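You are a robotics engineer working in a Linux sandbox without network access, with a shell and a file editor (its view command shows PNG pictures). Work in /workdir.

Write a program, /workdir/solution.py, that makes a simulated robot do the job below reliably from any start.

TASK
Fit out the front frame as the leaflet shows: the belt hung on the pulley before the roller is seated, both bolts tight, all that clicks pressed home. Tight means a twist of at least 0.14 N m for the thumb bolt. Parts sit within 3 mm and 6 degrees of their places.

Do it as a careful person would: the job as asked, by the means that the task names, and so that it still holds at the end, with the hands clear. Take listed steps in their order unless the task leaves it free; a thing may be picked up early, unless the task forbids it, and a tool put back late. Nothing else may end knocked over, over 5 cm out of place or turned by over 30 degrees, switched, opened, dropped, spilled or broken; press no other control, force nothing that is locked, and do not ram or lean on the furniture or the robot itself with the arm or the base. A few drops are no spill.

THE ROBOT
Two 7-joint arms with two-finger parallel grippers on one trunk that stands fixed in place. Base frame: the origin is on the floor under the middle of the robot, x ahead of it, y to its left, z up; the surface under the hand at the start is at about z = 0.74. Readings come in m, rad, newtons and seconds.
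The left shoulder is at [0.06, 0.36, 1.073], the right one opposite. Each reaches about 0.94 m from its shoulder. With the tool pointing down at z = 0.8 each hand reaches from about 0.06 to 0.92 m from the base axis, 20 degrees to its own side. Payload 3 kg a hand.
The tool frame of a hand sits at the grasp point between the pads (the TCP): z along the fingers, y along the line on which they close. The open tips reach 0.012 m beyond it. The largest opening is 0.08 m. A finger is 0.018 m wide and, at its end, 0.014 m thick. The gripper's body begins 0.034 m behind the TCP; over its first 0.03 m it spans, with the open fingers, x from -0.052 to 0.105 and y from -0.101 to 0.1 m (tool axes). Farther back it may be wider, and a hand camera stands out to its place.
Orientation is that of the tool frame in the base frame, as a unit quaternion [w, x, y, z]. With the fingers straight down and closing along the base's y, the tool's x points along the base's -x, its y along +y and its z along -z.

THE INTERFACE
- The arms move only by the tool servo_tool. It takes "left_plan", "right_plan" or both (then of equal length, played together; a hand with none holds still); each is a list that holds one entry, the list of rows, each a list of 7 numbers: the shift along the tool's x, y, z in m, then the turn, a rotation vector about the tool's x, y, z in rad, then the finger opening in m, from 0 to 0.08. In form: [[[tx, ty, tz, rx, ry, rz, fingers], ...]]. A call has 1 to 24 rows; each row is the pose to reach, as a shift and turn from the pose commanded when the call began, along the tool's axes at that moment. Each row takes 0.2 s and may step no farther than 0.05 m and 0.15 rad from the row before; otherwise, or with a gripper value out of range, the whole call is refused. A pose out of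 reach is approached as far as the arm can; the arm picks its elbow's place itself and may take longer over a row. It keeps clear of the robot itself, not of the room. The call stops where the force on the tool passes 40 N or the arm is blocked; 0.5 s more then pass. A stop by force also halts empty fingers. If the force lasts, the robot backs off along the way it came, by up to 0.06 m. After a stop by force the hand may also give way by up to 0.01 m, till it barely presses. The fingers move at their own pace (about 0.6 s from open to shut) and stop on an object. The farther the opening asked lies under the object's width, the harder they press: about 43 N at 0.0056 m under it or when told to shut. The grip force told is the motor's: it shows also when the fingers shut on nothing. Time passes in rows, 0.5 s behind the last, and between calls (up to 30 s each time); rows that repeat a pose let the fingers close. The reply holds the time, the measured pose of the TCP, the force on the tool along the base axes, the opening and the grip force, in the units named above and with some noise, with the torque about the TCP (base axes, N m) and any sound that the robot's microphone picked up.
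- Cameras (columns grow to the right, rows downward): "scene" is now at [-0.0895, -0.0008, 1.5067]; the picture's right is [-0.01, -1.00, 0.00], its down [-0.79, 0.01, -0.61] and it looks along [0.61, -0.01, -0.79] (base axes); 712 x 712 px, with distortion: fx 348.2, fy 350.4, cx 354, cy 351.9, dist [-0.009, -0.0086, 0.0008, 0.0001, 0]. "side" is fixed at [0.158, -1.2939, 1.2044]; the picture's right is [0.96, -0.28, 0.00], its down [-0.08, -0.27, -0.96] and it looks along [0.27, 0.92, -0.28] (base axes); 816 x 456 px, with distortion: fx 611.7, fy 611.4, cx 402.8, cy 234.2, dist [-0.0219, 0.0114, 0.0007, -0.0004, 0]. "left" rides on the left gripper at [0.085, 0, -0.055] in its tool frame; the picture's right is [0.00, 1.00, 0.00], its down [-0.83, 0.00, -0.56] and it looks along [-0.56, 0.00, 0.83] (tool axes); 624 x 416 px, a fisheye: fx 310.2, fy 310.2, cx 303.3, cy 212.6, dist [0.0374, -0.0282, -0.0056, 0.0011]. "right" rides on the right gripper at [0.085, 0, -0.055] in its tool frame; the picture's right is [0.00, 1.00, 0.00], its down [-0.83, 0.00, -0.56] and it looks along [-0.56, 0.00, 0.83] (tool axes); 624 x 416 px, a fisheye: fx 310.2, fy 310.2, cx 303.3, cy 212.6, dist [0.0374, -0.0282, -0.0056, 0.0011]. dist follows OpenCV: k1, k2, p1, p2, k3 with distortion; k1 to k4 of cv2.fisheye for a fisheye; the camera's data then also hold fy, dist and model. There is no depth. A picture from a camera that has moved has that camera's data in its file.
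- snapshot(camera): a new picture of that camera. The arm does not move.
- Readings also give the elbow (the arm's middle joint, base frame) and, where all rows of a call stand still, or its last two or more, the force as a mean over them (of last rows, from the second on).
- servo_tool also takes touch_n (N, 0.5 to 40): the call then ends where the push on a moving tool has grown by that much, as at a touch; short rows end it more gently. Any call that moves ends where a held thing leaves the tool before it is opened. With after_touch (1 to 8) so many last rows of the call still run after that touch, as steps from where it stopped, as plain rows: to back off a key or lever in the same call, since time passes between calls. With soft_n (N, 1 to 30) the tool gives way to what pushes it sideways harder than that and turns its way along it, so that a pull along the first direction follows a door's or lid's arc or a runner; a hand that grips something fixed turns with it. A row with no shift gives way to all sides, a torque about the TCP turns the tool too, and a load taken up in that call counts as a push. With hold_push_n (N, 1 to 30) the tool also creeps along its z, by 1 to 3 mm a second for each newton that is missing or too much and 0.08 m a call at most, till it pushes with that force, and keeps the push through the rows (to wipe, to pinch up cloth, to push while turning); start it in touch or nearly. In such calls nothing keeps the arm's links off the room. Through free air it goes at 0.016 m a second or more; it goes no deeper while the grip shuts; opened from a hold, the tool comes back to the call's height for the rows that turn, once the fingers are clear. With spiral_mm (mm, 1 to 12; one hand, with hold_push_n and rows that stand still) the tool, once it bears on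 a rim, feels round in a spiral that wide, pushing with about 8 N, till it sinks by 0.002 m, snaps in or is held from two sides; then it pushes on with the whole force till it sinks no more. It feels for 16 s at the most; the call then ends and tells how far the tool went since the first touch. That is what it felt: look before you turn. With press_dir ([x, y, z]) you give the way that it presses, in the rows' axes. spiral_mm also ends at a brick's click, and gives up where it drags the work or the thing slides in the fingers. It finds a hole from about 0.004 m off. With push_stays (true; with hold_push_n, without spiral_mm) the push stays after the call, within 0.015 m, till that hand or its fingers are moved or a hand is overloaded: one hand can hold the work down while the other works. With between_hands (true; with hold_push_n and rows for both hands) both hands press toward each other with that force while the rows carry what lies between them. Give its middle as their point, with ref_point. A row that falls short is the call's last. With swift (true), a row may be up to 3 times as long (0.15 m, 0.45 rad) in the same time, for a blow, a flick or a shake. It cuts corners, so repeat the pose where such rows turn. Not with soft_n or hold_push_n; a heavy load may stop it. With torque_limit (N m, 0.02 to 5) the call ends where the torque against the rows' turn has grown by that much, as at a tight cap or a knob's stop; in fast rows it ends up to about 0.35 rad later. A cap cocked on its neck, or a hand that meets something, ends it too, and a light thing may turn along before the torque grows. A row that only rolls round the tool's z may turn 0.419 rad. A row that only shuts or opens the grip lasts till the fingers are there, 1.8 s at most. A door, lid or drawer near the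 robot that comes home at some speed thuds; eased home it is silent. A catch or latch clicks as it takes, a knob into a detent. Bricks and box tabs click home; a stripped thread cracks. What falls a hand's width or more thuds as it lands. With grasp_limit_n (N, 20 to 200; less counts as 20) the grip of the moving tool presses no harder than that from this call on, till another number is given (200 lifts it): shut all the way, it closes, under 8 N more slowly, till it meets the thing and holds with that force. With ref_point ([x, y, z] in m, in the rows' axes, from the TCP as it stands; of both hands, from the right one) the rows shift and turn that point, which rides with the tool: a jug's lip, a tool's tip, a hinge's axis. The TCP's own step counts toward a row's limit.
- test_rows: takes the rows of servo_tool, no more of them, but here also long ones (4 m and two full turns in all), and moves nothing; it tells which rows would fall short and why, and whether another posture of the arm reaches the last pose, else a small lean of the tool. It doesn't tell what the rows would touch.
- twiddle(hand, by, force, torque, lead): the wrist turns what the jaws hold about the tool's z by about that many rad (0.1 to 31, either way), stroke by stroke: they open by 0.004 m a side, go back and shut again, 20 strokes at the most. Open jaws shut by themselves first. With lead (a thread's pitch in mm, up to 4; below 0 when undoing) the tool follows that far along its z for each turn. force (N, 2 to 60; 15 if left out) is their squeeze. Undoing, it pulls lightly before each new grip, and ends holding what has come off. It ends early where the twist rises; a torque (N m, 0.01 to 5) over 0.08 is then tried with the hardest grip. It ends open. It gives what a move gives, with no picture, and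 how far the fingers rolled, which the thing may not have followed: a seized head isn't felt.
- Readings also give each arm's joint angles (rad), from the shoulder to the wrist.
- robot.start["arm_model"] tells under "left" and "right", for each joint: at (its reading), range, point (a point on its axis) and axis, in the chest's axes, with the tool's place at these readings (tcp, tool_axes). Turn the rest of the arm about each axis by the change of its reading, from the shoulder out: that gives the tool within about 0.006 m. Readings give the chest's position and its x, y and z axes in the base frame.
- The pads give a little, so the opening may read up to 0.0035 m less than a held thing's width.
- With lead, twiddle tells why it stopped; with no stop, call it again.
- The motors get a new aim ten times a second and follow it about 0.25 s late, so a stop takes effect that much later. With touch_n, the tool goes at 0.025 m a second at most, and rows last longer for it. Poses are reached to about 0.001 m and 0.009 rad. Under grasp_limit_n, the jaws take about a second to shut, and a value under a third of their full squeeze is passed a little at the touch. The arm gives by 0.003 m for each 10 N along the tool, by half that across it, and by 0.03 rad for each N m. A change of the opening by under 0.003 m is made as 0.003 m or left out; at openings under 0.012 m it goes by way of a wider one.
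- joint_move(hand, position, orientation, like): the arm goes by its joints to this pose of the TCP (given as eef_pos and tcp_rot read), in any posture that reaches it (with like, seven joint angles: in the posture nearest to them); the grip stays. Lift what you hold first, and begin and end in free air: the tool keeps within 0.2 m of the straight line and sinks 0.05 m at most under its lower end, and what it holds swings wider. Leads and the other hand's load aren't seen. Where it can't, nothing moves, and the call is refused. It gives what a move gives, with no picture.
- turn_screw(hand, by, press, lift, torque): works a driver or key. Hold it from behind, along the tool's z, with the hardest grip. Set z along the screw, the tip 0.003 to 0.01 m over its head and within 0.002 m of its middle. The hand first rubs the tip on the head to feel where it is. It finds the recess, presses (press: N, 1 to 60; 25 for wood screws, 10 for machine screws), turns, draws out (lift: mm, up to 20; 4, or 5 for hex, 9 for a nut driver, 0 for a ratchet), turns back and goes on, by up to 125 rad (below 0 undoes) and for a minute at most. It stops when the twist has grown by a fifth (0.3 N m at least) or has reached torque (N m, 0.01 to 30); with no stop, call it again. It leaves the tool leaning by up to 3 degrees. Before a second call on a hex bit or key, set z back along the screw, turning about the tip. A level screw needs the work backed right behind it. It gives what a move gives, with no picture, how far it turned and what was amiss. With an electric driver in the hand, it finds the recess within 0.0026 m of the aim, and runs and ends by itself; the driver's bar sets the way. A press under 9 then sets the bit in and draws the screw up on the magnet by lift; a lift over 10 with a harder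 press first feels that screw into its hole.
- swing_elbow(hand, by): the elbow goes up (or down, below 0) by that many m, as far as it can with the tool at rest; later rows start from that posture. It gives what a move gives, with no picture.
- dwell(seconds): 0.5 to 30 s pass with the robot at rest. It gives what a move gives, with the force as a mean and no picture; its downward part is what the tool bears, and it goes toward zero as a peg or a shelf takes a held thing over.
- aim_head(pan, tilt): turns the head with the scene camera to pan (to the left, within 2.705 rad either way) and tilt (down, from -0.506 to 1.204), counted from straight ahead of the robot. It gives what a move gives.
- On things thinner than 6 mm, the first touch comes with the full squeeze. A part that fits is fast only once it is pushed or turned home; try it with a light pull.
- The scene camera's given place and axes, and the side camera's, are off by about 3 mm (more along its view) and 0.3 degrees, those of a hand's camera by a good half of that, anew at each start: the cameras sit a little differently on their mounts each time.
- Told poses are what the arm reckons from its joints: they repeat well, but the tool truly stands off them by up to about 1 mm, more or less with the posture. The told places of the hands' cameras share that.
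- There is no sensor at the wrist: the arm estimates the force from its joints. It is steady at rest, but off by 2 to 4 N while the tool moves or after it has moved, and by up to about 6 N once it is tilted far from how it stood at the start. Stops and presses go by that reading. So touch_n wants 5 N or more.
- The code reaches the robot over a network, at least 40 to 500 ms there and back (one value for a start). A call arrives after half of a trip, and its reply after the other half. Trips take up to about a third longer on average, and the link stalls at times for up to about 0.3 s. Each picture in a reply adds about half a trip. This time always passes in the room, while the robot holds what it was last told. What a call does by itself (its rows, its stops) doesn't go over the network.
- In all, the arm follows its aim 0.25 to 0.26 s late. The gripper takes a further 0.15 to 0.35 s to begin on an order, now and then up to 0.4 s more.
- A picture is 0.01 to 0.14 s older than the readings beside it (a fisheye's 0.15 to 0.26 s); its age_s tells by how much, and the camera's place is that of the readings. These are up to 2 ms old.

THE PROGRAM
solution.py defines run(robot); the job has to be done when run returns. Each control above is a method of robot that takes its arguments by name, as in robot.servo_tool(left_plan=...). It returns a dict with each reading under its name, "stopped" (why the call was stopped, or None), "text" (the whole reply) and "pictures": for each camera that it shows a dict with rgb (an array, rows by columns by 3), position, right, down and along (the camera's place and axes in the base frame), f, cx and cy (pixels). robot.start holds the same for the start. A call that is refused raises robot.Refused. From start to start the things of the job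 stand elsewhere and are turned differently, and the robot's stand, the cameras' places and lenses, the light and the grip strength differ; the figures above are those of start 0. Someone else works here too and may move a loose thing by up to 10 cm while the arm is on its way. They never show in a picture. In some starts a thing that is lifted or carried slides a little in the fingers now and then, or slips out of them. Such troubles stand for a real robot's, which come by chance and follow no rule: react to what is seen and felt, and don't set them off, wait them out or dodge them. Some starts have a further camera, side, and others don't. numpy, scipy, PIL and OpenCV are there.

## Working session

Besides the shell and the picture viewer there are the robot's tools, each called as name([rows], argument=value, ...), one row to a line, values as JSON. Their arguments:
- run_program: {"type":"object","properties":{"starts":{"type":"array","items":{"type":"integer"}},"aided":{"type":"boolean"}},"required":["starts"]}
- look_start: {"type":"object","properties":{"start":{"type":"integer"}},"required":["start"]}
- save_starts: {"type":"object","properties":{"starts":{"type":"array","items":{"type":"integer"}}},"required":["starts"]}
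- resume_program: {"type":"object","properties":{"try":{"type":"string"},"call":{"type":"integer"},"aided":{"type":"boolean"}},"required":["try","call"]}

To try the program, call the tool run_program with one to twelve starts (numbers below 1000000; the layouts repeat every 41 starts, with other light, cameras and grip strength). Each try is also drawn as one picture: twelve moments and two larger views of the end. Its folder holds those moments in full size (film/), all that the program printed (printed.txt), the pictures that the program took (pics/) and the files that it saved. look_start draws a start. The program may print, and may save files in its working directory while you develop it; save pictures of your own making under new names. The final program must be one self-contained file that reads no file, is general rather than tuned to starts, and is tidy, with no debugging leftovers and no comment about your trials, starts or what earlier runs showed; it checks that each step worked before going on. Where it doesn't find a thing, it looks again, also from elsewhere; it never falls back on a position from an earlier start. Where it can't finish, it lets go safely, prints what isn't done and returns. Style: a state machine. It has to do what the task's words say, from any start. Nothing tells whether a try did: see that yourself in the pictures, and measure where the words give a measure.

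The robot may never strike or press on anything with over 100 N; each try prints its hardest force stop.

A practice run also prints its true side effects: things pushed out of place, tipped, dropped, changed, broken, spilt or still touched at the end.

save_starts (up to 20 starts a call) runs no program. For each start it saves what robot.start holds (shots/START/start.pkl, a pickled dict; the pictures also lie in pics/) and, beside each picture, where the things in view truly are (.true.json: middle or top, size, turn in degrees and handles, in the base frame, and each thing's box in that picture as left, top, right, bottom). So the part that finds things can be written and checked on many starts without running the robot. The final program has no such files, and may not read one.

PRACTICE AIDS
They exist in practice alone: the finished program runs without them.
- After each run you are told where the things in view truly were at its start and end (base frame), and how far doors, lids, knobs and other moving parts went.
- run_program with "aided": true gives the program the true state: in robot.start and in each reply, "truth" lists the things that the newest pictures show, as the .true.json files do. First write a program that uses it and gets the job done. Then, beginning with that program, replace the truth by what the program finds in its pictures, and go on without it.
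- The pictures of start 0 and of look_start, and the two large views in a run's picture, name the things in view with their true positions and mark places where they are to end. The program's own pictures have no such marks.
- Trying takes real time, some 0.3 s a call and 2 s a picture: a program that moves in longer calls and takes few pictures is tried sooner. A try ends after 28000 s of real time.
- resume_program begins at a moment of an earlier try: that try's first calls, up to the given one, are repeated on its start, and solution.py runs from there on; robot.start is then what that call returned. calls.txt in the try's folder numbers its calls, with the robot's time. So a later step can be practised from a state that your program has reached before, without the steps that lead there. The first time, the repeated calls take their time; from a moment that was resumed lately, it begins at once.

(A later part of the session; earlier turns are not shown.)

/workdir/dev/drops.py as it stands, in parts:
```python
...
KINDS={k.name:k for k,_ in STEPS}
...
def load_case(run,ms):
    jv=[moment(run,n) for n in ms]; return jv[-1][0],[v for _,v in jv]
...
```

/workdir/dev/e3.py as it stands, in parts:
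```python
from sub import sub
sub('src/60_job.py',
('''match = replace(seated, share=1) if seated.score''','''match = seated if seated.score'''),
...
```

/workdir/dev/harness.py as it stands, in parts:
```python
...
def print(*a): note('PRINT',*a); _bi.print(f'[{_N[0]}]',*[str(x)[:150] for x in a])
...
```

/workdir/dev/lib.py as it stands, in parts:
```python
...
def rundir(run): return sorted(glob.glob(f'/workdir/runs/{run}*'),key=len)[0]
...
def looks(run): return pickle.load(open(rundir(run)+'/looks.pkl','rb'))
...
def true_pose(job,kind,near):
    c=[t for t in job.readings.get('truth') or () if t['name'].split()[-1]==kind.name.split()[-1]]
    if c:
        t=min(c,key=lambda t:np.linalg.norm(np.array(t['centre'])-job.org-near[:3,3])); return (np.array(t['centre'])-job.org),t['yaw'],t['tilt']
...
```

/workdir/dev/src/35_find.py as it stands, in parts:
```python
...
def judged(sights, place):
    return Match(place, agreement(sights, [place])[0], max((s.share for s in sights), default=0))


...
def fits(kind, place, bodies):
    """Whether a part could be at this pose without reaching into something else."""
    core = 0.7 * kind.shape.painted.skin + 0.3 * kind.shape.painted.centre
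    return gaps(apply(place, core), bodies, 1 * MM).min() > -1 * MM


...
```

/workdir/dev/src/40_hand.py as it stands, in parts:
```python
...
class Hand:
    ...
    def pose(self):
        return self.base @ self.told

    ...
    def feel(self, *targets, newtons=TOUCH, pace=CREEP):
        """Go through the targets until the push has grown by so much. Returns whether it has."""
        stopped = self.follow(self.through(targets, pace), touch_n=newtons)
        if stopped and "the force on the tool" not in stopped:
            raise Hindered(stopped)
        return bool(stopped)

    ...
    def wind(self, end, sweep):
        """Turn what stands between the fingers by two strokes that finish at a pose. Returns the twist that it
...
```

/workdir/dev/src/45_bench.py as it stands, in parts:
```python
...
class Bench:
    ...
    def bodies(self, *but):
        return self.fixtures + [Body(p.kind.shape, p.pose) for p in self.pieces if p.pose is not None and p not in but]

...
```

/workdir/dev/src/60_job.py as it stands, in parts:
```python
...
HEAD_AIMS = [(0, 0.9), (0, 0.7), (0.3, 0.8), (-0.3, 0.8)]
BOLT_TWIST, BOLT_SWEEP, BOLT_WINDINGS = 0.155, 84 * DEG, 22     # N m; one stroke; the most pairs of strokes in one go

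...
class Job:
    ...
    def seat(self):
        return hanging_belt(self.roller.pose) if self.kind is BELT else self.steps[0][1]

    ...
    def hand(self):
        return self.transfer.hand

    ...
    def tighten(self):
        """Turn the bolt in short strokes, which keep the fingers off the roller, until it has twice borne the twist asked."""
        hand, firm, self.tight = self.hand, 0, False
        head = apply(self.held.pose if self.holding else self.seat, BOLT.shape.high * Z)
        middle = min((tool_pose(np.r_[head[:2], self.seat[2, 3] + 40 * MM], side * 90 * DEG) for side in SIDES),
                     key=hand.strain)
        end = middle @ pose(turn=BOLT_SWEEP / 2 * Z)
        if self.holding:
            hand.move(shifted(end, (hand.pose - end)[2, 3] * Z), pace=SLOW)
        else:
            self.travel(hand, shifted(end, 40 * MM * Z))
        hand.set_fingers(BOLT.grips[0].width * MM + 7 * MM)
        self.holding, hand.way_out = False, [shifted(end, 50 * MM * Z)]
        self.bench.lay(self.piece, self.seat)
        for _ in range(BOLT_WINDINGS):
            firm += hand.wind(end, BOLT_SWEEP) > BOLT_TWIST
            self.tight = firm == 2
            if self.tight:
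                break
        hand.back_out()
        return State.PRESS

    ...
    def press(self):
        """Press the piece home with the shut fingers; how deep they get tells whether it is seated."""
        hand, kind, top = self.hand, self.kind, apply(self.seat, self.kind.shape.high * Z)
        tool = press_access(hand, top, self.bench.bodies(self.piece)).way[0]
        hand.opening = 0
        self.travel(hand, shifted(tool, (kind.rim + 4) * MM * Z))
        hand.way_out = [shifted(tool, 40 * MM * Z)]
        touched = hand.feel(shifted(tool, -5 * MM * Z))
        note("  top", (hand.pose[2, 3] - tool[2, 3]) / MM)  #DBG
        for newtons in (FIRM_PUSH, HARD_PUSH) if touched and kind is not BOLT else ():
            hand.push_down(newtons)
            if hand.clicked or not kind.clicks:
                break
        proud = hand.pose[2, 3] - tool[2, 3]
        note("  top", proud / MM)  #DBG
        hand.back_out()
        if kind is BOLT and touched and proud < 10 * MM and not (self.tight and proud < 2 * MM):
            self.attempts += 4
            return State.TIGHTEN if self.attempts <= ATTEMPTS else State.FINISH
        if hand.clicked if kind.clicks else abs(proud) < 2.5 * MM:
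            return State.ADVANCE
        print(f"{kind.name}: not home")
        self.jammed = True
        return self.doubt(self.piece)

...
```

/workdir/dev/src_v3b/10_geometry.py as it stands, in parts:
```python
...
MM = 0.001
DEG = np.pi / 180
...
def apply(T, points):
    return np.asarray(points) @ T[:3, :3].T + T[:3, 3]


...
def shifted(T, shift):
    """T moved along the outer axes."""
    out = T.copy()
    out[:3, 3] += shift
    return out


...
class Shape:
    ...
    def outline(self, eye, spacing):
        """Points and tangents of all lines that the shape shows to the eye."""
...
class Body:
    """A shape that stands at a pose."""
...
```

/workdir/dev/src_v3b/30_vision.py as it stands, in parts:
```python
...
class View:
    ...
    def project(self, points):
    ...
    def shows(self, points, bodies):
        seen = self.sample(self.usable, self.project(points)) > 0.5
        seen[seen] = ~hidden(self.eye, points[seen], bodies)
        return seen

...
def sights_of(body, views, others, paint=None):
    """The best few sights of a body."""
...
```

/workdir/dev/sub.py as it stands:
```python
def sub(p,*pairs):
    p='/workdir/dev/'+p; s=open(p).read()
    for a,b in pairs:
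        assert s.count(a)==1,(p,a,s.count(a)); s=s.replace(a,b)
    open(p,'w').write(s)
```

```bash
cd /workdir/dev; cat > e4.py <<'EOF'
from sub import sub
sub('src/60_job.py',
('''0.155, 84 * DEG, 22 ''','''0.14, 84 * DEG, 24  '''),
('''until it has twice borne the twist asked."""
        hand, firm, self.tight = self.hand, 0, False
''','''until it keeps bearing the twist asked."""
        hand, twists, self.tight = self.hand, [], False
'''),
('''        for _ in range(BOLT_WINDINGS):
            firm += hand.wind(end, BOLT_SWEEP) > BOLT_TWIST
            self.tight = firm == 2
            if self.tight:
                break
''','''        while not self.tight and len(twists) < BOLT_WINDINGS:
            twists.append(hand.wind(end, BOLT_SWEEP))
            self.tight = sum(twists[-4:]) / 4 > BOLT_TWIST
'''),
('''hand.feel(shifted(tool, -5 * MM * Z))''','''hand.feel(shifted(tool, -10 * MM * Z))'''),
('''else abs(proud) < 2.5 * MM:''','''else -4 * MM < proud < 2.5 * MM:'''))
EOF
python e4.py; cat lib.py | head -70; cat t21.py
```

```text
import glob,json,time,pickle,geo,sys
from geo import save,tile
for _f in sorted(glob.glob('/workdir/dev/src/*.py')): exec(compile(open(_f).read(),_f,'exec'))
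np.set_printoptions(precision=2,suppress=True,linewidth=170)
def loadview(f):
    v=View(geo.load(f)); v.name=f; return v
def note(*a): print(*[f"{x:.2f}" if isinstance(x,(float,np.floating)) else x for x in a])
def mark(*a): pass
def p6(T): return np.round(np.r_[T[:3,3]/MM,rotvec(T)/DEG],2)
def overlay(v,bodies,k=1,crop=None,gain=1.0,size=None,mask=True,others=()):
    im=v.rgb*gain
    if mask: im=im*(0.6+0.4*v.usable[...,None])+(1-v.usable[...,None])*np.array([40,0,40])
    im=cv2.resize((255*np.clip(im/255,0,1)**0.8).astype(np.uint8),None,fx=k,fy=k,interpolation=cv2.INTER_CUBIC)
    for b in bodies:
        sp=2**round(np.log2(v.pixel_size(b.centre if crop is None else np.array(crop))*6/k/MM))*MM
        P=apply(b.pose,b.shape.outline(apply(b.back,v.eye),sp)[0]); P=P[~hidden(v.eye,P,[o for o in bodies if o is not b],0.0001)]
        for u in v.project(P):
            cv2.circle(im,tuple(np.round(((u+.5)*k-.5)*16).astype(int).tolist()),9,(255,255,0),-1,cv2.LINE_AA,4)
    if crop is not None:
        u=np.clip((v.project(np.array(crop))*k).astype(int),0,np.array(im.shape[1::-1])); w,h=size or (400,400)
        im=np.pad(im,((h,h),(w,w),(0,0)))[u[1]+h//2:u[1]+h//2+h,u[0]+w//2:u[0]+w//2+w]
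    return im[::-1,::-1].copy() if v.fisheye else im.copy()
def shot_truth(s):
    T={}
    for f in glob.glob(f'/workdir/shots/{s%41}/pics/*.true.json'):
        j=json.load(open(f)); j=j if isinstance(j,list) else j['things']
        for t in j: T[(t['name'],round(t['centre'][1],3))]=t
    T=list(T.values()); r=[t for t in T if 'roller' in t['name']][0]['centre']
    return np.array([r[0]+.187,r[1],.74]),T
def survey_views(run):
    lf,out=pickle.load(open(f'/workdir/runs/{run}/survey.pkl','rb'))
    bench=Bench(); bench.fixtures+=[Body(ROLLER.shape,ROLLER.stands[0]),Body(LEAFLET_STAND,lf)]
    views=[]
    for f,(n,vp,hp) in zip(geo.pics(run,'[lr]*')[2:],out):
        v=loadview(f); v.pose=vp; v.blind(gripper(80)[0].solids,hp)
        table = FLOOR[::2, ::2].reshape(-1, 3) * (1, 1, 0) + 2 * MM * Z
        v.balance(table[v.shows(table, bench.bodies())]); views.append(v)
    sv=loadview(geo.pics(run,'scene')[-1]); Camera(find_frame(sv),spread_of((3,3,5),.3)).register(sv,bench.bodies()[1:])
    oth=bench.bodies()[:-1]; t=time.time()
    a=nudge(LEAFLET,find_leaflet(sv),[sv],oth,42*MM,12*DEG); t1=time.time(); b=nudge(LEAFLET,a,views[:4]+[sv],oth,15*MM,3*DEG)
    print('leaflet',p6(a),p6(b),t1-t,time.time()-t1); bench.fixtures[-1]=Body(LEAFLET_STAND,b)
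    return bench,views
def truth_err(s,kind,T):
    o,tr=shot_truth(s); c=[t for t in tr if kind.name.split()[-1] == t['name'].split()[-1]]
    if not c: return None
    t=min(c,key=lambda t:np.linalg.norm((np.array(t['centre'])-o-T[:3,3])[:2]))
    return np.round(np.r_[(T[:3,3]-np.array(t['centre'])+o)[:2]/MM, 0 if kind.ways_round==0 else (rotvec(T)[2]/DEG-t['yaw']-90+90)%180-90],1)
LENS=pose([.085,0,-.055])@pose(turn=-np.arcsin(.559)*Y)@pose(turn=np.pi/2*Z)
def old_survey(run):
    import os
    fn=f'/tmp/old_{run}.pkl'; bench=Bench(); bench.fixtures+=[Body(ROLLER.shape,ROLLER.stands[0])]
    known=pickle.load(open(fn,'rb')) if os.path.exists(fn) else {}
    views=[]
    for h in ('left','right'):
        cam=Camera(pose([.5,-.015,.74]),spread_of((3,3,1),(.08,.08,.3)),spread_of((1.5,1.5,3),.2))
        for f in geo.pics(run,h)[1:]:
            v=loadview(f); v.blind(gripper(80)[0].solids,v.told@inverse(LENS@cam.mount))
            if f in known: v.pose=known[f]
            else: cam.register(v,bench.bodies()[1:]); known[f]=v.pose
            table = FLOOR[::2, ::2].reshape(-1, 3) * (1, 1, 0) + 2 * MM * Z
            v.balance(table[v.shows(table, bench.bodies())]); views.append(v)
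    pickle.dump(known,open(fn,'wb'))
    return bench,views
def crops(body,views,others,n=6,size=300,lines=True,gain=1.2):
    vs=sorted([v for v in views if v.shows(apply(body.pose,body.shape.skin[::9]),others).mean()>.7],key=lambda v:v.pixel_size(body.centre))[:n]
    return [overlay(v,[body] if lines else [],min(8,size*v.pixel_size(body.centre)/body.shape.radius/2.5),body.centre,gain,(size,size)) for v in vs]
def topmap(bodies,c,half=.13,res=.001,extra=()):
    st=ticks(half,res)[::-1]; P=grid(st,st,0)+np.r_[c[:2],0]; eye=np.r_[c[:2],20.]
    d=np.min([b.hit(eye,unit(P-eye)) for b in bodies],0); h=(20-d*np.abs(unit(P-eye)[:,2])).reshape(len(st),-1)
    im=cv2.applyColorMap(np.clip(h/.1*255+30,0,255).astype(np.uint8),cv2.COLORMAP_VIRIDIS)[...,::-1].copy()
from drops import *
runs=sys.argv[1].split(','); only=sys.argv[2].split(',') if len(sys.argv)>2 else None; ims=[]
for run,kind,ns,ms,point,last in cases(runs):
    if only and kind.name.split()[-1] not in only and str(ms[0]) not in only: continue
    job,views=load_case(run,ms); t=time.time(); m=locate_fallen(kind,point,views,job.bench.bodies(),last,True); t=time.time()-t
    b=Body(kind.shape,m.pose); tr=true_pose(job,kind,pose(point))
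    print(run[4:],ms[0],kind.name,(b.centre/MM).round(),'foot %.1f tilt %.0f score %.2f share %.2f %.0fs'%(b.foot[2]/MM,tilt_of(m.pose)/DEG,m.score,m.share,t),tr and ('err',((b.centre-tr[0])/MM).round().tolist(),'true tilt',tr[2]))
    ims+=[label(show(v,kind,b.centre,[b] if k<1 or only else [],200),f'{ms[0]} {kind.name}') for k,v in enumerate(views)]
tile(ims,f'/tmp/o{runs[0][4:]}.png',9)
```

```bash
cd /workdir/dev; sed -n 70,200p lib.py; cat drops.py
```

```text
    im=cv2.applyColorMap(np.clip(h/.1*255+30,0,255).astype(np.uint8),cv2.COLORMAP_VIRIDIS)[...,::-1].copy()
    for pts,col in extra:
        for p in pts: cv2.circle(im,(round((c[1]+half-p[1])/res),round((c[0]+half-p[0])/res)),0,col,-1)
    return im

import zlib,os,functools
_h=open('/workdir/dev/harness.py').read()
exec(_h[_h.index('_CONST='):_h.index('_STATES=')])
class _Robot: start={}; Refused=KeyError
def rundir(run): return sorted(glob.glob(f'/workdir/runs/{run}*'),key=len)[0]
def picture_of(run,n):
    d=rundir(run); snaps=[int(l.split()[0][1:]) for l in open(d+'/log.txt') if l.startswith('   #') and 'snapshot' in l]
    fs=sorted([f for f in glob.glob(d+'/pics/*.png') if not os.path.basename(f).startswith('000_')],key=lambda f:int(os.path.basename(f).split('_')[0]))
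    return fs[snaps.index(n)-len(snaps)]
@functools.cache
def looks(run): return pickle.load(open(rundir(run)+'/looks.pkl','rb'))
def look_list(run): return [(n,pickle.loads(zlib.decompress(b))[4]) for n,b in looks(run).items()]
def job_at(run,n):
    st=pickle.load(open(rundir(run)+'/states.pkl','rb')); name,d,org=pickle.loads(zlib.decompress(st[max(k for k in st if k<=n)]))
    rd={}; job=_load(d,{},_Robot(),rd)
    for h in job.hands:
        x,y,z,w=Rotation.from_matrix(h.told_aim[:3,:3]).as_quat(); rd.update({h.name+'_eef_pos':h.told_aim[:3,3],h.name+'_tcp_rot':[w,x,y,z],h.name+'_width':h.opening})
    return job
def moment(run,n):
    vp,name,rd,d,state,org=pickle.loads(zlib.decompress(looks(run)[n])); job=_load(d,{},_Robot(),rd); job.state=state; job.org=org
    h=[h for h in job.hands if h.name==name][0]; v=loadview(picture_of(run,n)); v.pose=vp; v.blind(gripper(round(h.width/MM))[0].solids,h.pose)
    table = FLOOR[::2, ::2].reshape(-1, 3) * (1, 1, 0) + 2 * MM * Z
    v.balance(table[v.shows(table, job.bench.bodies())]); v.hand=h
    return job,v
def true_pose(job,kind,near):
    c=[t for t in job.readings.get('truth') or () if t['name'].split()[-1]==kind.name.split()[-1]]
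    if c:
        t=min(c,key=lambda t:np.linalg.norm(np.array(t['centre'])-job.org-near[:3,3])); return (np.array(t['centre'])-job.org),t['yaw'],t['tilt']
def raw_view(run,n,org=(.5,-.015,.74),w=80,bodies=()):
    v=loadview(picture_of(run,n)); B=Bench().bodies()+list(bodies); cam=Camera(pose(org),spread_of((1.5,1.5,3),.2)); cam.spread[:6,:6]=spread_of(1,.05)
    v.blind(gripper(w)[0].solids,v.told@inverse(LENS)); cam.register(v,B[1:])
    table = FLOOR[::2, ::2].reshape(-1, 3) * (1, 1, 0) + 2 * MM * Z
    v.balance(table[v.shows(table,B)]); return v
Bench.first=lambda s,kind: next(p for p in s.pieces if p.kind is kind)
from lib import *
import lib; lib.note=lambda *a:0
KINDS={k.name:k for k,_ in STEPS}
def cases(runs):
    for run in runs:
        for name,ns,ms,point,last in pickle.load(open(rundir(run)+'/drops.pkl','rb')): yield run,KINDS[name],ns,ms,point,last
def load_case(run,ms):
    jv=[moment(run,n) for n in ms]; return jv[-1][0],[v for _,v in jv]
def label(im,t):
    im=np.ascontiguousarray(im); cv2.putText(im,t,(3,14),0,.45,(255,0,255),1,cv2.LINE_AA); return im
def show(v,kind,c,bodies,size,gain=1.3): return overlay(v,bodies,min(8,size*v.pixel_size(c)/kind.shape.radius/2.5),c,gain,(size,size),mask=False)
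```

```bash
cd /workdir/dev; cat > t35.py <<'EOF'
from drops import *
import re,ast
def without(v,bodies,w=5):
    free=np.ones_like(v.usable)
    for body in bodies:
        points = apply(body.pose, body.shape.outline(apply(body.back, v.eye), 1 * MM)[0])
        points=points[np.linalg.norm(points-v.eye,axis=1)<.35]
        free[tuple(v.project(points[v.shows(points, [])]).astype(int).T[::-1])] = 0
    o=copy(v); o.grain; o.usable=v.usable*cv2.erode(free,np.ones((w,w))); return o
for run in sorted(os.path.basename(d) for p in sys.argv[1:] for d in glob.glob(f'/workdir/runs/{p}*')):
    try: L=looks(run)
    except Exception: continue
    snaps=[]
    for l in open(rundir(run)+'/log.txt'):
        if l.startswith('   #') and 'snapshot' in l: snaps.append(int(l.split()[0][1:]))
        m=re.match(r'  examined ([a-z ]+) (\[.*?\])',l) or re.match(r'PROBE \w+ (wheel|thumb bolt) seated .*fallen (\[.*?\])',l)
        if not m or float(l.split()[-2])<.75 or m[1]=='roller' or snaps[-1] not in L: continue
        try: job,views=load_case(run,snaps[-3:])
        except Exception as e: continue
        kind=KINDS[m[1]]; p=np.array(ast.literal_eval(m[2])); T=pose(p[:3]*MM,p[3:]*DEG)
        if l.startswith('PROBE'): T=job.seat@T
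        oth=job.bench.bodies(); b=Body(kind.shape,T)
        for v in views: v.grain
        a=judged(sights_of(b,views,oth,kind.colour),T); c=judged(sights_of(b,[without(v,oth) for v in views],oth,kind.colour),T)
        tr=true_pose(job,kind,pose(b.centre))
        print(run[:3],run[9:],snaps[-1],kind.name.split()[-1],'%.2f %.2f sh %.2f'%(a.score,c.score,c.share),'fits',int(fits(kind,T,oth)),'err',tr and round(np.linalg.norm(b.centre-tr[0])/MM),flush=True)
EOF
(OMP_NUM_THREADS=1 nice python t35.py 019 020 021 022 023 024 029 031 > /tmp/t35.txt 2>&1 &) ; python build.py GO_ON=1
```

```text
2497 lines
```

run_program(starts=[22,23,24,25,26,28], aided=true)

```text
start 22: the program ran to its end; ended at 2147 s after 681 calls; force stops 4, the hardest at 40 N; side effects: none; picture: runs/032_start22/film.png
truly, at the start (base frame, m): drive roller middle [0.313, -0.015, 0.813], turned -90.0 degrees; ribbed belt middle [0.346, -0.372, 0.744], turned -93.0 degrees; frame wheel middle [0.44, 0.39, 0.769], turned -90.0 degrees; motor pad middle [0.734, 0.28, 0.749], turned -114.0 degrees; frame wheel middle [0.44, -0.42, 0.769], turned -90.0 degrees; motor pad middle [0.707, -0.367, 0.749], turned -129.0 degrees; finned power module middle [0.299, 0.373, 0.755], turned -82.0 degrees; capacitor middle [0.365, 0.401, 0.758], turned -81.0 degrees; cord grommet middle [0.379, 0.245, 0.751], turned 0.0 degrees; wheel hood middle [0.469, 0.312, 0.754], turned -109.0 degrees; deck cushion middle [0.642, 0.221, 0.747], turned -64.0 degrees; corner bumper middle [0.663, 0.29, 0.75], turned -119.0 degrees; thumb bolt middle [0.525, 0.39, 0.763], turned -90.0 degrees; wheel hood middle [0.475, -0.302, 0.754], turned -86.0 degrees; deck cushion middle [0.543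, -0.293, 0.747], turned -60.0 degrees; corner bumper middle [0.643, -0.321, 0.75], turned -66.0 degrees
truly, at the end (base frame, m): drive roller middle [0.313, -0.015, 0.813], turned -90.0 degrees; ribbed belt middle [0.313, -0.181, 0.799], turned 1.0 degrees; frame wheel middle [0.539, 0.227, 0.785], turned -90.0 degrees; motor pad middle [0.548, -0.124, 0.783], turned -100.0 degrees; frame wheel middle [0.541, -0.256, 0.785], turned -90.0 degrees; motor pad middle [0.548, -0.055, 0.783], turned -130.0 degrees; finned power module middle [0.542, 0.116, 0.789], turned -90.0 degrees; capacitor middle [0.542, 0.016, 0.792], turned 174.0 degrees; cord grommet middle [0.6, -0.015, 0.809], turned -89.0 degrees; wheel hood middle [0.54, 0.226, 0.804], turned -90.0 degrees; deck cushion middle [0.398, 0.195, 0.817], turned 162.0 degrees; corner bumper middle [0.6, 0.183, 0.82], turned -134.0 degrees; thumb bolt middle [0.44, 0.195, 0.816], turned -120.0 degrees; wheel hood middle [0.54, -0.256, 0.804], turned -90.0 degrees; deck cushion middle [0.398, -0.225, 0.817], turned 63.0 degrees; corner bumper middle [0.6, -0.213, 0.82], turned -111.0 degrees
[301] hood, carry: stopped in row 6 (right hand): the held thing left the tool; the commanded pose is now the measured one
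[372] belt, inspect: the arm fell short
[374] roller, approach: the arm fell short
[376] roller, approach: the arm fell short
[378] roller, approach: the arm fell short
[380] roller, approach: the arm fell short
[382] roller, approach: the arm fell short
[384] roller, approach: the arm fell short
[386] roller, approach: the arm fell short
[388] roller, approach: the arm fell short
[390] roller, approach: the arm fell short
[392] roller, approach: the arm fell short
[392] SKIPPED roller
[392] SKIPPED belt
[680] Not done: roller
calls 681 clock 2147.0 wall 2150 cpu 201

start 23: the program ran to its end; ended at 1545 s after 520 calls; force stops 4, the hardest at 40 N; side effects: none; picture: runs/032_start23/film.png
truly, at the start (base frame, m): drive roller middle [0.313, -0.015, 0.813], turned -90.0 degrees; ribbed belt middle [0.339, -0.39, 0.744], turned -89.0 degrees; frame wheel middle [0.44, 0.39, 0.769], turned -90.0 degrees; motor pad middle [0.668, 0.33, 0.749], turned -123.0 degrees; frame wheel middle [0.44, -0.42, 0.769], turned -90.0 degrees; motor pad middle [0.578, -0.429, 0.749], turned -126.0 degrees; finned power module middle [0.313, 0.355, 0.755], turned -91.0 degrees; capacitor middle [0.372, 0.367, 0.758], turned -93.0 degrees; cord grommet middle [0.368, 0.258, 0.751], turned 16.0 degrees; wheel hood middle [0.453, 0.29, 0.754], turned -98.0 degrees; deck cushion middle [0.586, 0.316, 0.747], turned -77.0 degrees; corner bumper middle [0.72, 0.268, 0.75], turned -60.0 degrees; thumb bolt middle [0.525, 0.39, 0.763], turned -90.0 degrees; wheel hood middle [0.457, -0.319, 0.754], turned -84.0 degrees; deck cushion middle [0.594, -0.352, 0.747], turned -118.0 degrees; corner bumper middle [0.654, -0.362, 0.75], turned -95.0 degrees
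truly, at the end (base frame, m): drive roller middle [0.44, -0.015, 0.814], turned -90.0 degrees; ribbed belt middle [0.44, -0.18, 0.8], turned 0.0 degrees; frame wheel middle [0.541, 0.226, 0.785], turned -90.0 degrees; motor pad middle [0.548, -0.125, 0.783], turned 147.0 degrees; frame wheel middle [0.539, -0.256, 0.785], turned -90.0 degrees; motor pad middle [0.548, -0.055, 0.783], turned -126.0 degrees; finned power module middle [0.542, 0.115, 0.789], turned -90.0 degrees; capacitor middle [0.542, 0.015, 0.792], turned -155.0 degrees; cord grommet middle [0.6, -0.015, 0.809], turned -90.0 degrees; wheel hood middle [0.54, 0.226, 0.804], turned -90.0 degrees; deck cushion middle [0.398, 0.195, 0.817], turned -116.0 degrees; corner bumper middle [0.6, 0.183, 0.82], turned -90.0 degrees; thumb bolt middle [0.44, 0.195, 0.816], turned -120.0 degrees; wheel hood middle [0.54, -0.256, 0.804], turned -90.0 degrees; deck cushion middle [0.398, -0.225, 0.817], turned -162.0 degrees; corner bumper middle [0.6, -0.213, 0.82], turned -64.0 degrees
[87] motor pad, grasp: the fingers closed to 21 mm
[300] belt, inspect: the arm fell short
[519] All parts are fitted.
calls 520 clock 1544.8 wall 1616 cpu 108

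start 24: the program ran to its end; ended at 1820 s after 612 calls; force stops 3, the hardest at 40 N; side effects: none; picture: runs/032_start24/film.png
truly, at the start (base frame, m): drive roller middle [0.313, -0.015, 0.813], turned -90.0 degrees; ribbed belt middle [0.307, -0.373, 0.744], turned -92.0 degrees; frame wheel middle [0.44, 0.39, 0.769], turned -90.0 degrees; motor pad middle [0.574, 0.357, 0.749], turned -86.0 degrees; frame wheel middle [0.44, -0.42, 0.769], turned -90.0 degrees; motor pad middle [0.595, -0.445, 0.749], turned -53.0 degrees; finned power module middle [0.313, 0.364, 0.755], turned -82.0 degrees; capacitor middle [0.382, 0.399, 0.758], turned -101.0 degrees; cord grommet middle [0.358, 0.263, 0.751], turned 2.0 degrees; wheel hood middle [0.453, 0.292, 0.754], turned -126.0 degrees; deck cushion middle [0.597, 0.257, 0.747], turned -122.0 degrees; corner bumper middle [0.716, 0.291, 0.75], turned -80.0 degrees; thumb bolt middle [0.525, 0.39, 0.763], turned -90.0 degrees; wheel hood middle [0.435, -0.32, 0.754], turned -62.0 degrees; deck cushion middle [0.653, -0.224, 0.747], turned -82.0 degrees; corner bumper middle [0.657, -0.318, 0.75], turned -107.0 degrees
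truly, at the end (base frame, m): drive roller middle [0.441, -0.015, 0.814], turned -90.0 degrees; ribbed belt middle [0.441, -0.179, 0.8], turned -2.0 degrees; frame wheel middle [0.54, 0.227, 0.785], turned -90.0 degrees; motor pad middle [0.548, -0.125, 0.783], turned -63.0 degrees; frame wheel middle [0.541, -0.255, 0.785], turned -90.0 degrees; motor pad middle [0.548, -0.055, 0.783], turned -49.0 degrees; finned power module middle [0.542, 0.116, 0.789], turned -90.0 degrees; capacitor middle [0.542, 0.015, 0.792], turned -147.0 degrees; cord grommet middle [0.6, -0.015, 0.809], turned -90.0 degrees; wheel hood middle [0.54, 0.226, 0.804], turned -90.0 degrees; deck cushion middle [0.398, 0.195, 0.817], turned 57.0 degrees; corner bumper middle [0.6, 0.183, 0.82], turned 41.0 degrees; thumb bolt middle [0.44, 0.195, 0.816], turned -120.0 degrees; wheel hood middle [0.54, -0.256, 0.804], turned -90.0 degrees; deck cushion middle [0.398, -0.225, 0.817], turned 29.0 degrees; corner bumper middle [0.6, -0.213, 0.82], turned -61.0 degrees
[141] cord grommet, carry: it has slid too far in the fingers
[174] cord grommet, lower: it does not sink into its seat
[610] All parts are fitted.
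calls 612 clock 1820.2 wall 1916 cpu 181

start 25: the program ran to its end; ended at 1553 s after 577 calls; force stops 5, the hardest at 40 N; side effects: none; picture: runs/032_start25/film.png
truly, at the start (base frame, m): drive roller middle [0.313, -0.015, 0.813], turned -90.0 degrees; ribbed belt middle [0.334, -0.415, 0.744], turned -98.0 degrees; frame wheel middle [0.44, 0.39, 0.769], turned -90.0 degrees; motor pad middle [0.585, 0.374, 0.749], turned -65.0 degrees; frame wheel middle [0.44, -0.42, 0.769], turned -90.0 degrees; motor pad middle [0.707, -0.401, 0.749], turned -123.0 degrees; finned power module middle [0.296, 0.347, 0.755], turned -87.0 degrees; capacitor middle [0.374, 0.386, 0.758], turned -71.0 degrees; cord grommet middle [0.369, 0.318, 0.751], turned 31.0 degrees; wheel hood middle [0.452, 0.296, 0.754], turned -75.0 degrees; deck cushion middle [0.665, 0.204, 0.747], turned -122.0 degrees; corner bumper middle [0.72, 0.18, 0.75], turned -59.0 degrees; thumb bolt middle [0.525, 0.39, 0.763], turned -90.0 degrees; wheel hood middle [0.442, -0.336, 0.754], turned -114.0 degrees; deck cushion middle [0.541, -0.329, 0.747], turned -109.0 degrees; corner bumper middle [0.627, -0.344, 0.75], turned -89.0 degrees
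truly, at the end (base frame, m): drive roller middle [0.44, -0.015, 0.814], turned -90.0 degrees; ribbed belt middle [0.44, -0.18, 0.8], turned 1.0 degrees; frame wheel middle [0.54, 0.227, 0.785], turned 90.0 degrees; motor pad middle [0.548, -0.125, 0.783], turned -64.0 degrees; frame wheel middle [0.541, -0.255, 0.785], turned -90.0 degrees; motor pad middle [0.548, -0.055, 0.783], turned -80.0 degrees; finned power module middle [0.542, 0.116, 0.789], turned -90.0 degrees; capacitor middle [0.542, 0.016, 0.792], turned -78.0 degrees; cord grommet middle [0.599, -0.015, 0.809], turned -90.0 degrees; wheel hood middle [0.54, 0.226, 0.804], turned -90.0 degrees; deck cushion middle [0.398, 0.195, 0.817], turned -120.0 degrees; corner bumper middle [0.6, 0.183, 0.82], turned -41.0 degrees; thumb bolt middle [0.44, 0.195, 0.816], turned -120.0 degrees; wheel hood middle [0.54, -0.256, 0.804], turned -90.0 degrees; deck cushion middle [0.398, -0.225, 0.817], turned -167.0 degrees; corner bumper middle [0.6, -0.213, 0.82], turned -29.0 degrees
[50] capacitor, carry: stopped in row 6 (left hand): the held thing left the tool; the commanded pose is now the measured one
[98] motor pad, lower: stopped in row 14 (right hand): the held thing left the tool; the commanded pose is now the measured one
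[495] bumper, carry: stopped in row 6 (left hand): the held thing left the tool; the commanded pose is now the measured one
[576] All parts are fitted.
calls 577 clock 1552.8 wall 1556 cpu 129

start 26: the program ran to its end; ended at 2026 s after 679 calls; force stops 3, the hardest at 40 N; side effects: none; picture: runs/032_start26/film.png
truly, at the start (base frame, m): drive roller middle [0.313, -0.015, 0.813], turned -90.0 degrees; ribbed belt middle [0.323, -0.392, 0.744], turned -106.0 degrees; frame wheel middle [0.44, 0.39, 0.769], turned -90.0 degrees; motor pad middle [0.59, 0.326, 0.749], turned -61.0 degrees; frame wheel middle [0.44, -0.42, 0.769], turned -90.0 degrees; motor pad middle [0.687, -0.413, 0.749], turned -106.0 degrees; finned power module middle [0.295, 0.349, 0.755], turned -84.0 degrees; capacitor middle [0.363, 0.335, 0.758], turned -111.0 degrees; cord grommet middle [0.335, 0.174, 0.751], turned -14.0 degrees; wheel hood middle [0.443, 0.314, 0.754], turned -106.0 degrees; deck cushion middle [0.52, 0.272, 0.747], turned -99.0 degrees; corner bumper middle [0.612, 0.245, 0.75], turned -106.0 degrees; thumb bolt middle [0.525, 0.39, 0.763], turned -90.0 degrees; wheel hood middle [0.461, -0.336, 0.754], turned -90.0 degrees; deck cushion middle [0.529, -0.348, 0.747], turned -94.0 degrees; corner bumper middle [0.625, -0.369, 0.75], turned -91.0 degrees
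truly, at the end (base frame, m): drive roller middle [0.44, -0.015, 0.814], turned -90.0 degrees; ribbed belt middle [0.44, -0.178, 0.8], turned 0.0 degrees; frame wheel middle [0.541, 0.226, 0.785], turned -90.0 degrees; motor pad middle [0.548, -0.055, 0.783], turned 11.0 degrees; frame wheel middle [0.541, -0.255, 0.785], turned -90.0 degrees; motor pad middle [0.548, -0.125, 0.783], turned -136.0 degrees; finned power module middle [0.542, 0.116, 0.789], turned -90.0 degrees; capacitor middle [0.542, 0.015, 0.792], turned -111.0 degrees; cord grommet middle [0.6, -0.015, 0.809], turned 90.0 degrees; wheel hood middle [0.54, 0.226, 0.804], turned -90.0 degrees; deck cushion middle [0.398, 0.195, 0.817], turned 32.0 degrees; corner bumper middle [0.6, 0.183, 0.82], turned -19.0 degrees; thumb bolt middle [0.44, 0.195, 0.816], turned -120.0 degrees; wheel hood middle [0.54, -0.256, 0.804], turned -90.0 degrees; deck cushion middle [0.398, -0.225, 0.817], turned -125.0 degrees; corner bumper middle [0.6, -0.213, 0.82], turned -104.0 degrees
[190] cord grommet, grasp: the fingers closed to 0 mm
[678] All parts are fitted.
calls 679 clock 2026.1 wall 2074 cpu 247

start 28: the program ran to its end; ended at 1742 s after 634 calls; force stops 4, the hardest at 40 N; side effects: none; picture: runs/032_start28/film.png
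truly, at the start (base frame, m): drive roller middle [0.313, -0.015, 0.813], turned -90.0 degrees; ribbed belt middle [0.31, -0.406, 0.744], turned -99.0 degrees; frame wheel middle [0.44, 0.39, 0.769], turned -90.0 degrees; motor pad middle [0.606, 0.405, 0.749], turned -88.0 degrees; frame wheel middle [0.44, -0.42, 0.769], turned -90.0 degrees; motor pad middle [0.644, -0.435, 0.749], turned -76.0 degrees; finned power module middle [0.288, 0.354, 0.755], turned -90.0 degrees; capacitor middle [0.366, 0.388, 0.758], turned -75.0 degrees; cord grommet middle [0.37, 0.29, 0.751], turned 5.0 degrees; wheel hood middle [0.452, 0.31, 0.754], turned -78.0 degrees; deck cushion middle [0.432, 0.256, 0.747], turned -94.0 degrees; corner bumper middle [0.578, 0.302, 0.75], turned -89.0 degrees; thumb bolt middle [0.525, 0.39, 0.763], turned -90.0 degrees; wheel hood middle [0.444, -0.361, 0.754], turned -88.0 degrees; deck cushion middle [0.615, -0.317, 0.747], turned -79.0 degrees; corner bumper middle [0.658, -0.26, 0.75], turned -55.0 degrees
truly, at the end (base frame, m): drive roller middle [0.44, -0.015, 0.814], turned -90.0 degrees; ribbed belt middle [0.44, -0.178, 0.8], turned -1.0 degrees; frame wheel middle [0.541, 0.226, 0.785], turned -90.0 degrees; motor pad middle [0.548, -0.124, 0.783], turned -77.0 degrees; frame wheel middle [0.54, -0.255, 0.785], turned -90.0 degrees; motor pad middle [0.548, -0.055, 0.783], turned -73.0 degrees; finned power module middle [0.542, 0.116, 0.789], turned -90.0 degrees; capacitor middle [0.543, 0.015, 0.792], turned -119.0 degrees; cord grommet middle [0.6, -0.015, 0.809], turned -90.0 degrees; wheel hood middle [0.54, 0.226, 0.804], turned -90.0 degrees; deck cushion middle [0.398, 0.195, 0.817], turned 169.0 degrees;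 corner bumper middle [0.6, 0.183, 0.82], turned -45.0 degrees; thumb bolt middle [0.44, 0.195, 0.816], turned -119.0 degrees; wheel hood middle [0.54, -0.256, 0.804], turned -90.0 degrees; deck cushion middle [0.398, -0.225, 0.817], turned -139.0 degrees; corner bumper middle [0.6, -0.213, 0.82], turned -124.0 degrees
[105] motor pad: not home
[166] breaker, grasp: the fingers closed to 8 mm
[633] All parts are fitted.
calls 634 clock 1742.1 wall 1741 cpu 188
```

```bash
cd /workdir/dev; f=/workdir/runs/032_start22/log.txt; awk '/#36[6-9] |#37[0-6] /' $f | cut -c1-420; grep -E "== APPROACH (belt|roller)" $f | head -3 | cut -c1-250; f=/workdir/runs/032_start23/log.txt; awk '/#29[8-9] |#30[0-3] /' $f | cut -c1-420; cat /tmp/t35.txt | awk '{printf "%s | ", $0; if(NR%2==0) print ""}' | sed 's/ sh / /g; s/fits //g; s/err //g' | head -70
```

```text
   #366 servo_tool right rows=6 t=981 p=[-145.1, -254.5, 84.6] F=[1, -2, 2] w=2.4 g=27 
   #367 snapshot right  
== THREAD belt after #367 try 2 cpu 183 wall 1106
   #368 servo_tool right rows=24 touch_n=8 t=988 p=[-141.1, -202.8, 85.0] F=[1, -3, 0] w=2.4 g=27 
   #369 servo_tool right rows=24 touch_n=8 t=994 p=[-128.3, -175.1, 80.8] F=[0, -1, 0] w=2.4 g=27 
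== RELEASE belt after #369 try 2 cpu 183 wall 1120
   #370 servo_tool right rows=6 t=996 p=[-128.7, -175.1, 80.9] F=[-1, -1, 1] w=8.8 g=1 
   #371 servo_tool right rows=13 t=999 p=[-133.3, -225.0, 129.7] F=[1, -1, 2] w=8.5 g=0 
== INSPECT belt after #371 try 2 cpu 183 wall 1125
   #372 servo_tool right rows=11 t=1001 p=[-138.0, -219.5, 130.2] F=[1, -2, 1] w=79.7 g=0 right hand out of reach, approached as far as the arm can: row 2 (row 2: the arm would meet the robot's body; short by 0.004 m and 0.052 rad)
== RECOVER belt after #372 try 2 cpu 183 wall 1126
== CHOOSE belt after #372 try 3 cpu 183 wall 1126
== ADVANCE belt after #372 try 4 cpu 184 wall 1126
== CHOOSE roller after #372 try 0 cpu 184 wall 1126
   #373 test_rows right rows=9 every row is in reach
== APPROACH roller after #373 try 1 cpu 184 wall 1126 | right cost 1.35 piece [-187.0, 0.2, 73.0, 0.0, 0.0, 0.0] hold [-0.0, -22.0, 3.0, 0.0, -0.0, 90.0] open 54.00 way 2 
   #374 servo_tool right rows=10 t=1002 p=[-138.0, -219.6, 130.2] F=[1, -2, 0] w=79.7 g=0 right hand out of reach, approached as far as the arm can: row 1 (row 1: the arm would meet the robot's body; short by 0.004 m and 0.035 rad)
== RECOVER roller after #374 try 1 cpu 184 wall 1127
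== CHOOSE roller after #374 try 2 cpu 184 wall 1127
   #375 test_rows right rows=9 every row is in reach
== APPROACH roller after #375 try 3 cpu 184 wall 1127 | right cost 1.35 piece [-187.0, 0.2, 73.0, 0.0, 0.0, 0.0] hold [-0.0, -22.0, 3.0, 0.0, -0.0, 90.0] open 54.00 way 2 
   #376 servo_tool right rows=10 t=1004 p=[-138.0, -219.6, 130.2] F=[1, -2, 1] w=79.7 g=0 right hand out of reach, approached as far as the arm can: row 1 (row 1: the arm would meet the robot's body; short by 0.004 m and 0.035 rad)
== RECOVER roller after #376 try 3 cpu 184 wall 1128
== CHOOSE roller after #376 try 4 cpu 184 wall 1128
== APPROACH belt after #348 try 1 cpu 182 wall 1049 | right cost 0.08 piece [-187.0, -46.2, 73.0, 0.0, 0.0, 0.0] hold [-0.0, -22.0, 3.0, 0.0, -0.0, 90.0] open 54.00 way 2 aside
== APPROACH belt after #359 try 2 cpu 182 wall 1079 | right cost 0.71 piece [-153.9, -356.6, 0.1, 0.0, 0.0, 0.0] hold [48.2, 2.1, 16.6, -35.2, 35.2, 84.9] open 20.00 way 2 
== APPROACH roller after #373 try 1 cpu 184 wall 1126 | right cost 1.35 piece [-187.0, 0.2, 73.0, 0.0, 0.0, 0.0] hold [-0.0, -22.0, 3.0, 0.0, -0.0, 90.0] open 54.00 way 2 
   #298 servo_tool right rows=6 t=783 p=[-127.9, -175.3, 80.1] F=[-1, -1, 0] w=9.0 g=0 
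   #299 servo_tool right rows=13 t=787 p=[-133.1, -224.4, 129.5] F=[-1, -2, 0] w=9.0 g=0 
== INSPECT belt after #299 try 1 cpu 88 wall 819
   #300 servo_tool right rows=10 t=789 p=[-166.2, -184.6, 138.4] F=[0, -2, 1] w=80.0 g=0 right hand out of reach, approached as far as the arm can: row 6 (row 6: joint 3, 4 at its end (1 is at the shoulder); short by 0.014 m and 0.122 rad)
== RECOVER belt after #300 try 1 cpu 88 wall 821
== CHOOSE belt after #300 try 2 cpu 88 wall 821
== ADVANCE belt after #300 try 3 cpu 88 wall 821
== CHOOSE roller after #300 try 0 cpu 88 wall 821
   #301 test_rows right rows=8 every row is in reach
== APPROACH roller after #301 try 1 cpu 88 wall 821 | right cost 1.25 piece [-187.0, 0.2, 73.0, 0.0, 0.0, 0.0] hold [-0.0, -22.0, 3.0, 0.0, -0.0, 90.0] open 54.00 way 2 
   #302 servo_tool right rows=6 t=791 p=[-186.6, -170.1, 144.7] F=[1, -3, 1] w=80.0 g=0 
   #303 snapshot right  
== GRASP roller after #303 try 1 cpu 88 wall 825
019 18 44 hood 1.08 1.08 1.00 1 6 | 019 18 69 module 1.51 1.54 0.93 0 9 | 
019 18 95 capacitor 1.64 1.67 0.92 1 0 | 019 18 121 pad 1.63 1.63 1.00 1 1 | 
019 18 158 sensor 1.81 1.81 1.00 1 None | 019 18 185 breaker 1.58 1.58 1.00 1 None | 
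019 18 213 grommet 1.80 1.79 0.98 1 1 | 019 18 242 switch 1.48 1.47 1.00 1 None | 
019 18 270 wheel 1.06 1.03 0.96 1 2 | 019 18 298 wheel 0.89 0.00 0.00 0 2 | 
019 18 325 hood 1.79 1.82 0.95 1 0 | 019 18 352 hood 1.70 1.71 1.00 1 0 | 
019 18 378 belt 1.81 1.81 0.95 1 1 | 019 18 397 cushion 1.62 1.62 1.00 1 1 | 
019 18 426 bolt 1.17 1.19 0.94 1 729 | 019 18 453 bolt 1.13 1.15 0.73 0 21 | 
019 18 477 bumper 1.66 1.66 1.00 1 4 | 019 18 502 cushion 1.74 1.77 0.92 1 0 | 
019 18 528 bumper 1.66 1.66 1.00 0 4 | 019 18 554 cushion 1.72 1.74 1.00 1 0 | 
019 3 52 module 1.81 1.82 0.87 1 5 | 019 3 79 capacitor 1.54 1.55 0.94 1 1 | 
019 3 106 pad 1.54 1.55 1.00 1 1 | 019 3 132 pad 1.64 1.64 1.00 1 0 | 
019 3 164 sensor 1.55 1.55 1.00 1 None | 019 3 194 breaker 1.59 1.59 1.00 1 None | 
019 3 249 wheel 1.25 1.22 0.76 1 2 | 019 3 275 wheel 1.59 1.74 0.39 0 2 | 
019 3 301 hood 1.76 1.76 1.00 1 1 | 019 3 326 hood 1.51 1.45 0.98 1 1 | 
019 3 355 belt 1.87 1.87 1.00 1 1 | 019 3 411 bolt 0.79 0.79 0.97 1 21 | 
019 3 438 bumper 1.34 1.35 1.00 1 1 | 019 3 475 bumper 1.26 0.00 0.00 0 1 | 
019 3 503 cushion 1.87 1.87 1.00 1 0 | 021 7 70 grommet 1.55 1.54 0.93 1 0 | 
021 7 189 breaker 1.49 1.51 1.00 1 None | 021 7 264 breaker 1.62 1.62 1.00 1 None | 
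021 7 327 grommet 1.84 1.84 1.00 1 0 | 021 7 350 grommet 1.81 1.81 1.00 1 0 | 
021 7 394 switch 1.54 1.54 1.00 1 None | 021 7 482 hood 1.76 1.76 1.00 1 0 | 
021 7 506 hood 1.73 1.73 1.00 1 1 | 021 7 560 belt 1.66 1.66 0.86 0 1 | 
021 7 576 belt 1.70 1.71 0.89 0 0 | 021 7 592 belt 1.74 1.74 0.90 0 0 | 
021 7 627 belt 1.50 1.60 0.46 0 0 | 021 8 161 breaker 1.61 1.61 1.00 1 None | 
021 8 208 breaker 1.67 1.67 1.00 1 None | 021 8 315 grommet 1.67 1.67 1.00 1 1 | 
021 8 442 belt 1.87 1.87 1.00 1 1 | 021 9 41 module 1.68 1.70 1.00 1 1 | 
021 9 253 hood 0.86 0.65 0.32 0 158 | 021 9 328 hood 1.85 1.85 1.00 1 1 | 
021 9 351 hood 1.83 1.83 1.00 1 0 | 021 9 374 hood 1.70 1.70 1.00 1 1 | 
021 9 430 belt 1.52 1.53 0.97 0 1 | 021 9 444 belt 1.58 1.57 0.99 0 0 | 
021 9 457 belt 1.55 1.55 0.98 0 1 | 021 9 521 belt 1.52 1.57 0.56 0 1 | 
021 9 661 bolt 0.98 1.00 0.98 1 924 | 021 9 689 bolt 0.93 0.96 0.96 1 925 | 
021 9 717 bolt 0.98 1.02 0.91 1 922 | 022 14 265 belt 1.64 1.64 0.67 0 1 | 
022 14 290 belt 1.67 1.69 0.71 0 1 | 023 7 559 belt 1.63 1.64 0.77 0 1 | 
023 7 581 belt 1.61 1.66 0.64 0 1 | 024 8 436 belt 1.84 1.84 1.00 1 1 | 
024 8 451 belt 1.84 1.84 1.00 1 1 | 024 8 466 belt 1.84 1.84 1.00 1 1 | 
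029 15 62 module 1.89 1.89 1.00 1 1 | 029 15 215 grommet 1.79 1.80 1.00 1 0 | 
029 15 259 switch 1.56 1.56 1.00 1 None | 029 15 373 belt 1.67 1.69 0.71 0 1 | 
029 15 399 belt 1.46 1.52 0.59 0 1 | 029 17 196 switch 1.54 1.54 1.00 1 None | 
029 17 282 hood 1.57 1.58 1.00 1 0 | 029 17 323 belt 1.71 1.72 0.69 0 0 | 
029 17 347 belt 1.64 1.67 0.67 0 1 | 029 17 373 belt 1.48 1.55 0.58 0 1 | 
029 19 151 breaker 1.59 1.59 1.00 1 None | 029 19 174 breaker 1.60 1.60 1.00 1 None | 
029 19 200 breaker 1.74 1.74 1.00 1 None | 029 19 238 grommet 1.84 1.84 1.00 1 1 | 
029 19 338 hood 0.97 0.73 0.30 0 243 | 029 19 352 hood 1.16 0.92 0.54 0 249 | 
029 19 398 hood 1.50 1.51 1.00 1 1 | 029 19 449 belt 1.76 1.77 0.72 0 1 | 
029 19 473 belt 1.70 1.71 0.74 0 0 | 029 19 497 belt 1.71 1.71 0.66 0 1 | 
029 19 523 belt 1.55 1.61 0.57 0 1 | 029 20 47 capacitor 1.60 1.59 1.00 1 1 | 
029 20 176 breaker 1.48 1.48 1.00 1 None | 029 20 294 hood 1.75 1.75 1.00 1 0 | 
029 20 360 belt 1.73 1.73 0.72 0 0 | 029 20 384 belt 1.66 1.67 0.67 0 1 | 
029 20 410 belt 1.50 1.57 0.59 0 1 | 029 20 987 cushion 1.92 1.92 1.00 1 1 | 
029 27 165 grommet 1.89 1.89 1.00 1 1 | 029 27 291 belt 1.76 1.76 0.67 0 0 | 
029 27 315 belt 1.48 1.56 0.58 0 0 | 029 32 204 switch 1.55 1.55 1.00 1 None | 
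029 32 303 belt 1.87 1.87 1.00 1 1 | 029 32 329 belt 1.79 1.79 0.73 0 1 | 
029 32 350 belt 1.77 1.79 0.67 0 1 | 029 32 371 belt 1.74 1.76 0.73 0 1 | 
029 32 395 belt 1.48 1.53 0.60 0 1 | 031 21 259 breaker 1.50 1.50 1.00 1 None | 
031 21 321 grommet 2.01 1.97 0.63 1 1 | 031 21 396 switch 1.49 1.49 1.00 1 None | 
031 21 431 wheel 1.13 0.15 0.27 1 194 | 031 21 458 wheel 1.51 1.98 0.27 1 1 | 
031 21 469 wheel 1.20 -0.03 0.26 1 195 | 031 21 495 wheel 1.60 2.07 0.30 1 1 | 
031 21 562 hood 1.63 1.62 1.00 1 0 | 031 21 625 belt 1.70 1.71 0.73 0 1 | 
031 21 651 belt 1.49 1.55 0.59 0 1 | 031 21 719 bolt 0.77 0.49 0.67 1 627 | 
031 21 790 bolt 0.95 0.78 0.58 1 10 | 
```

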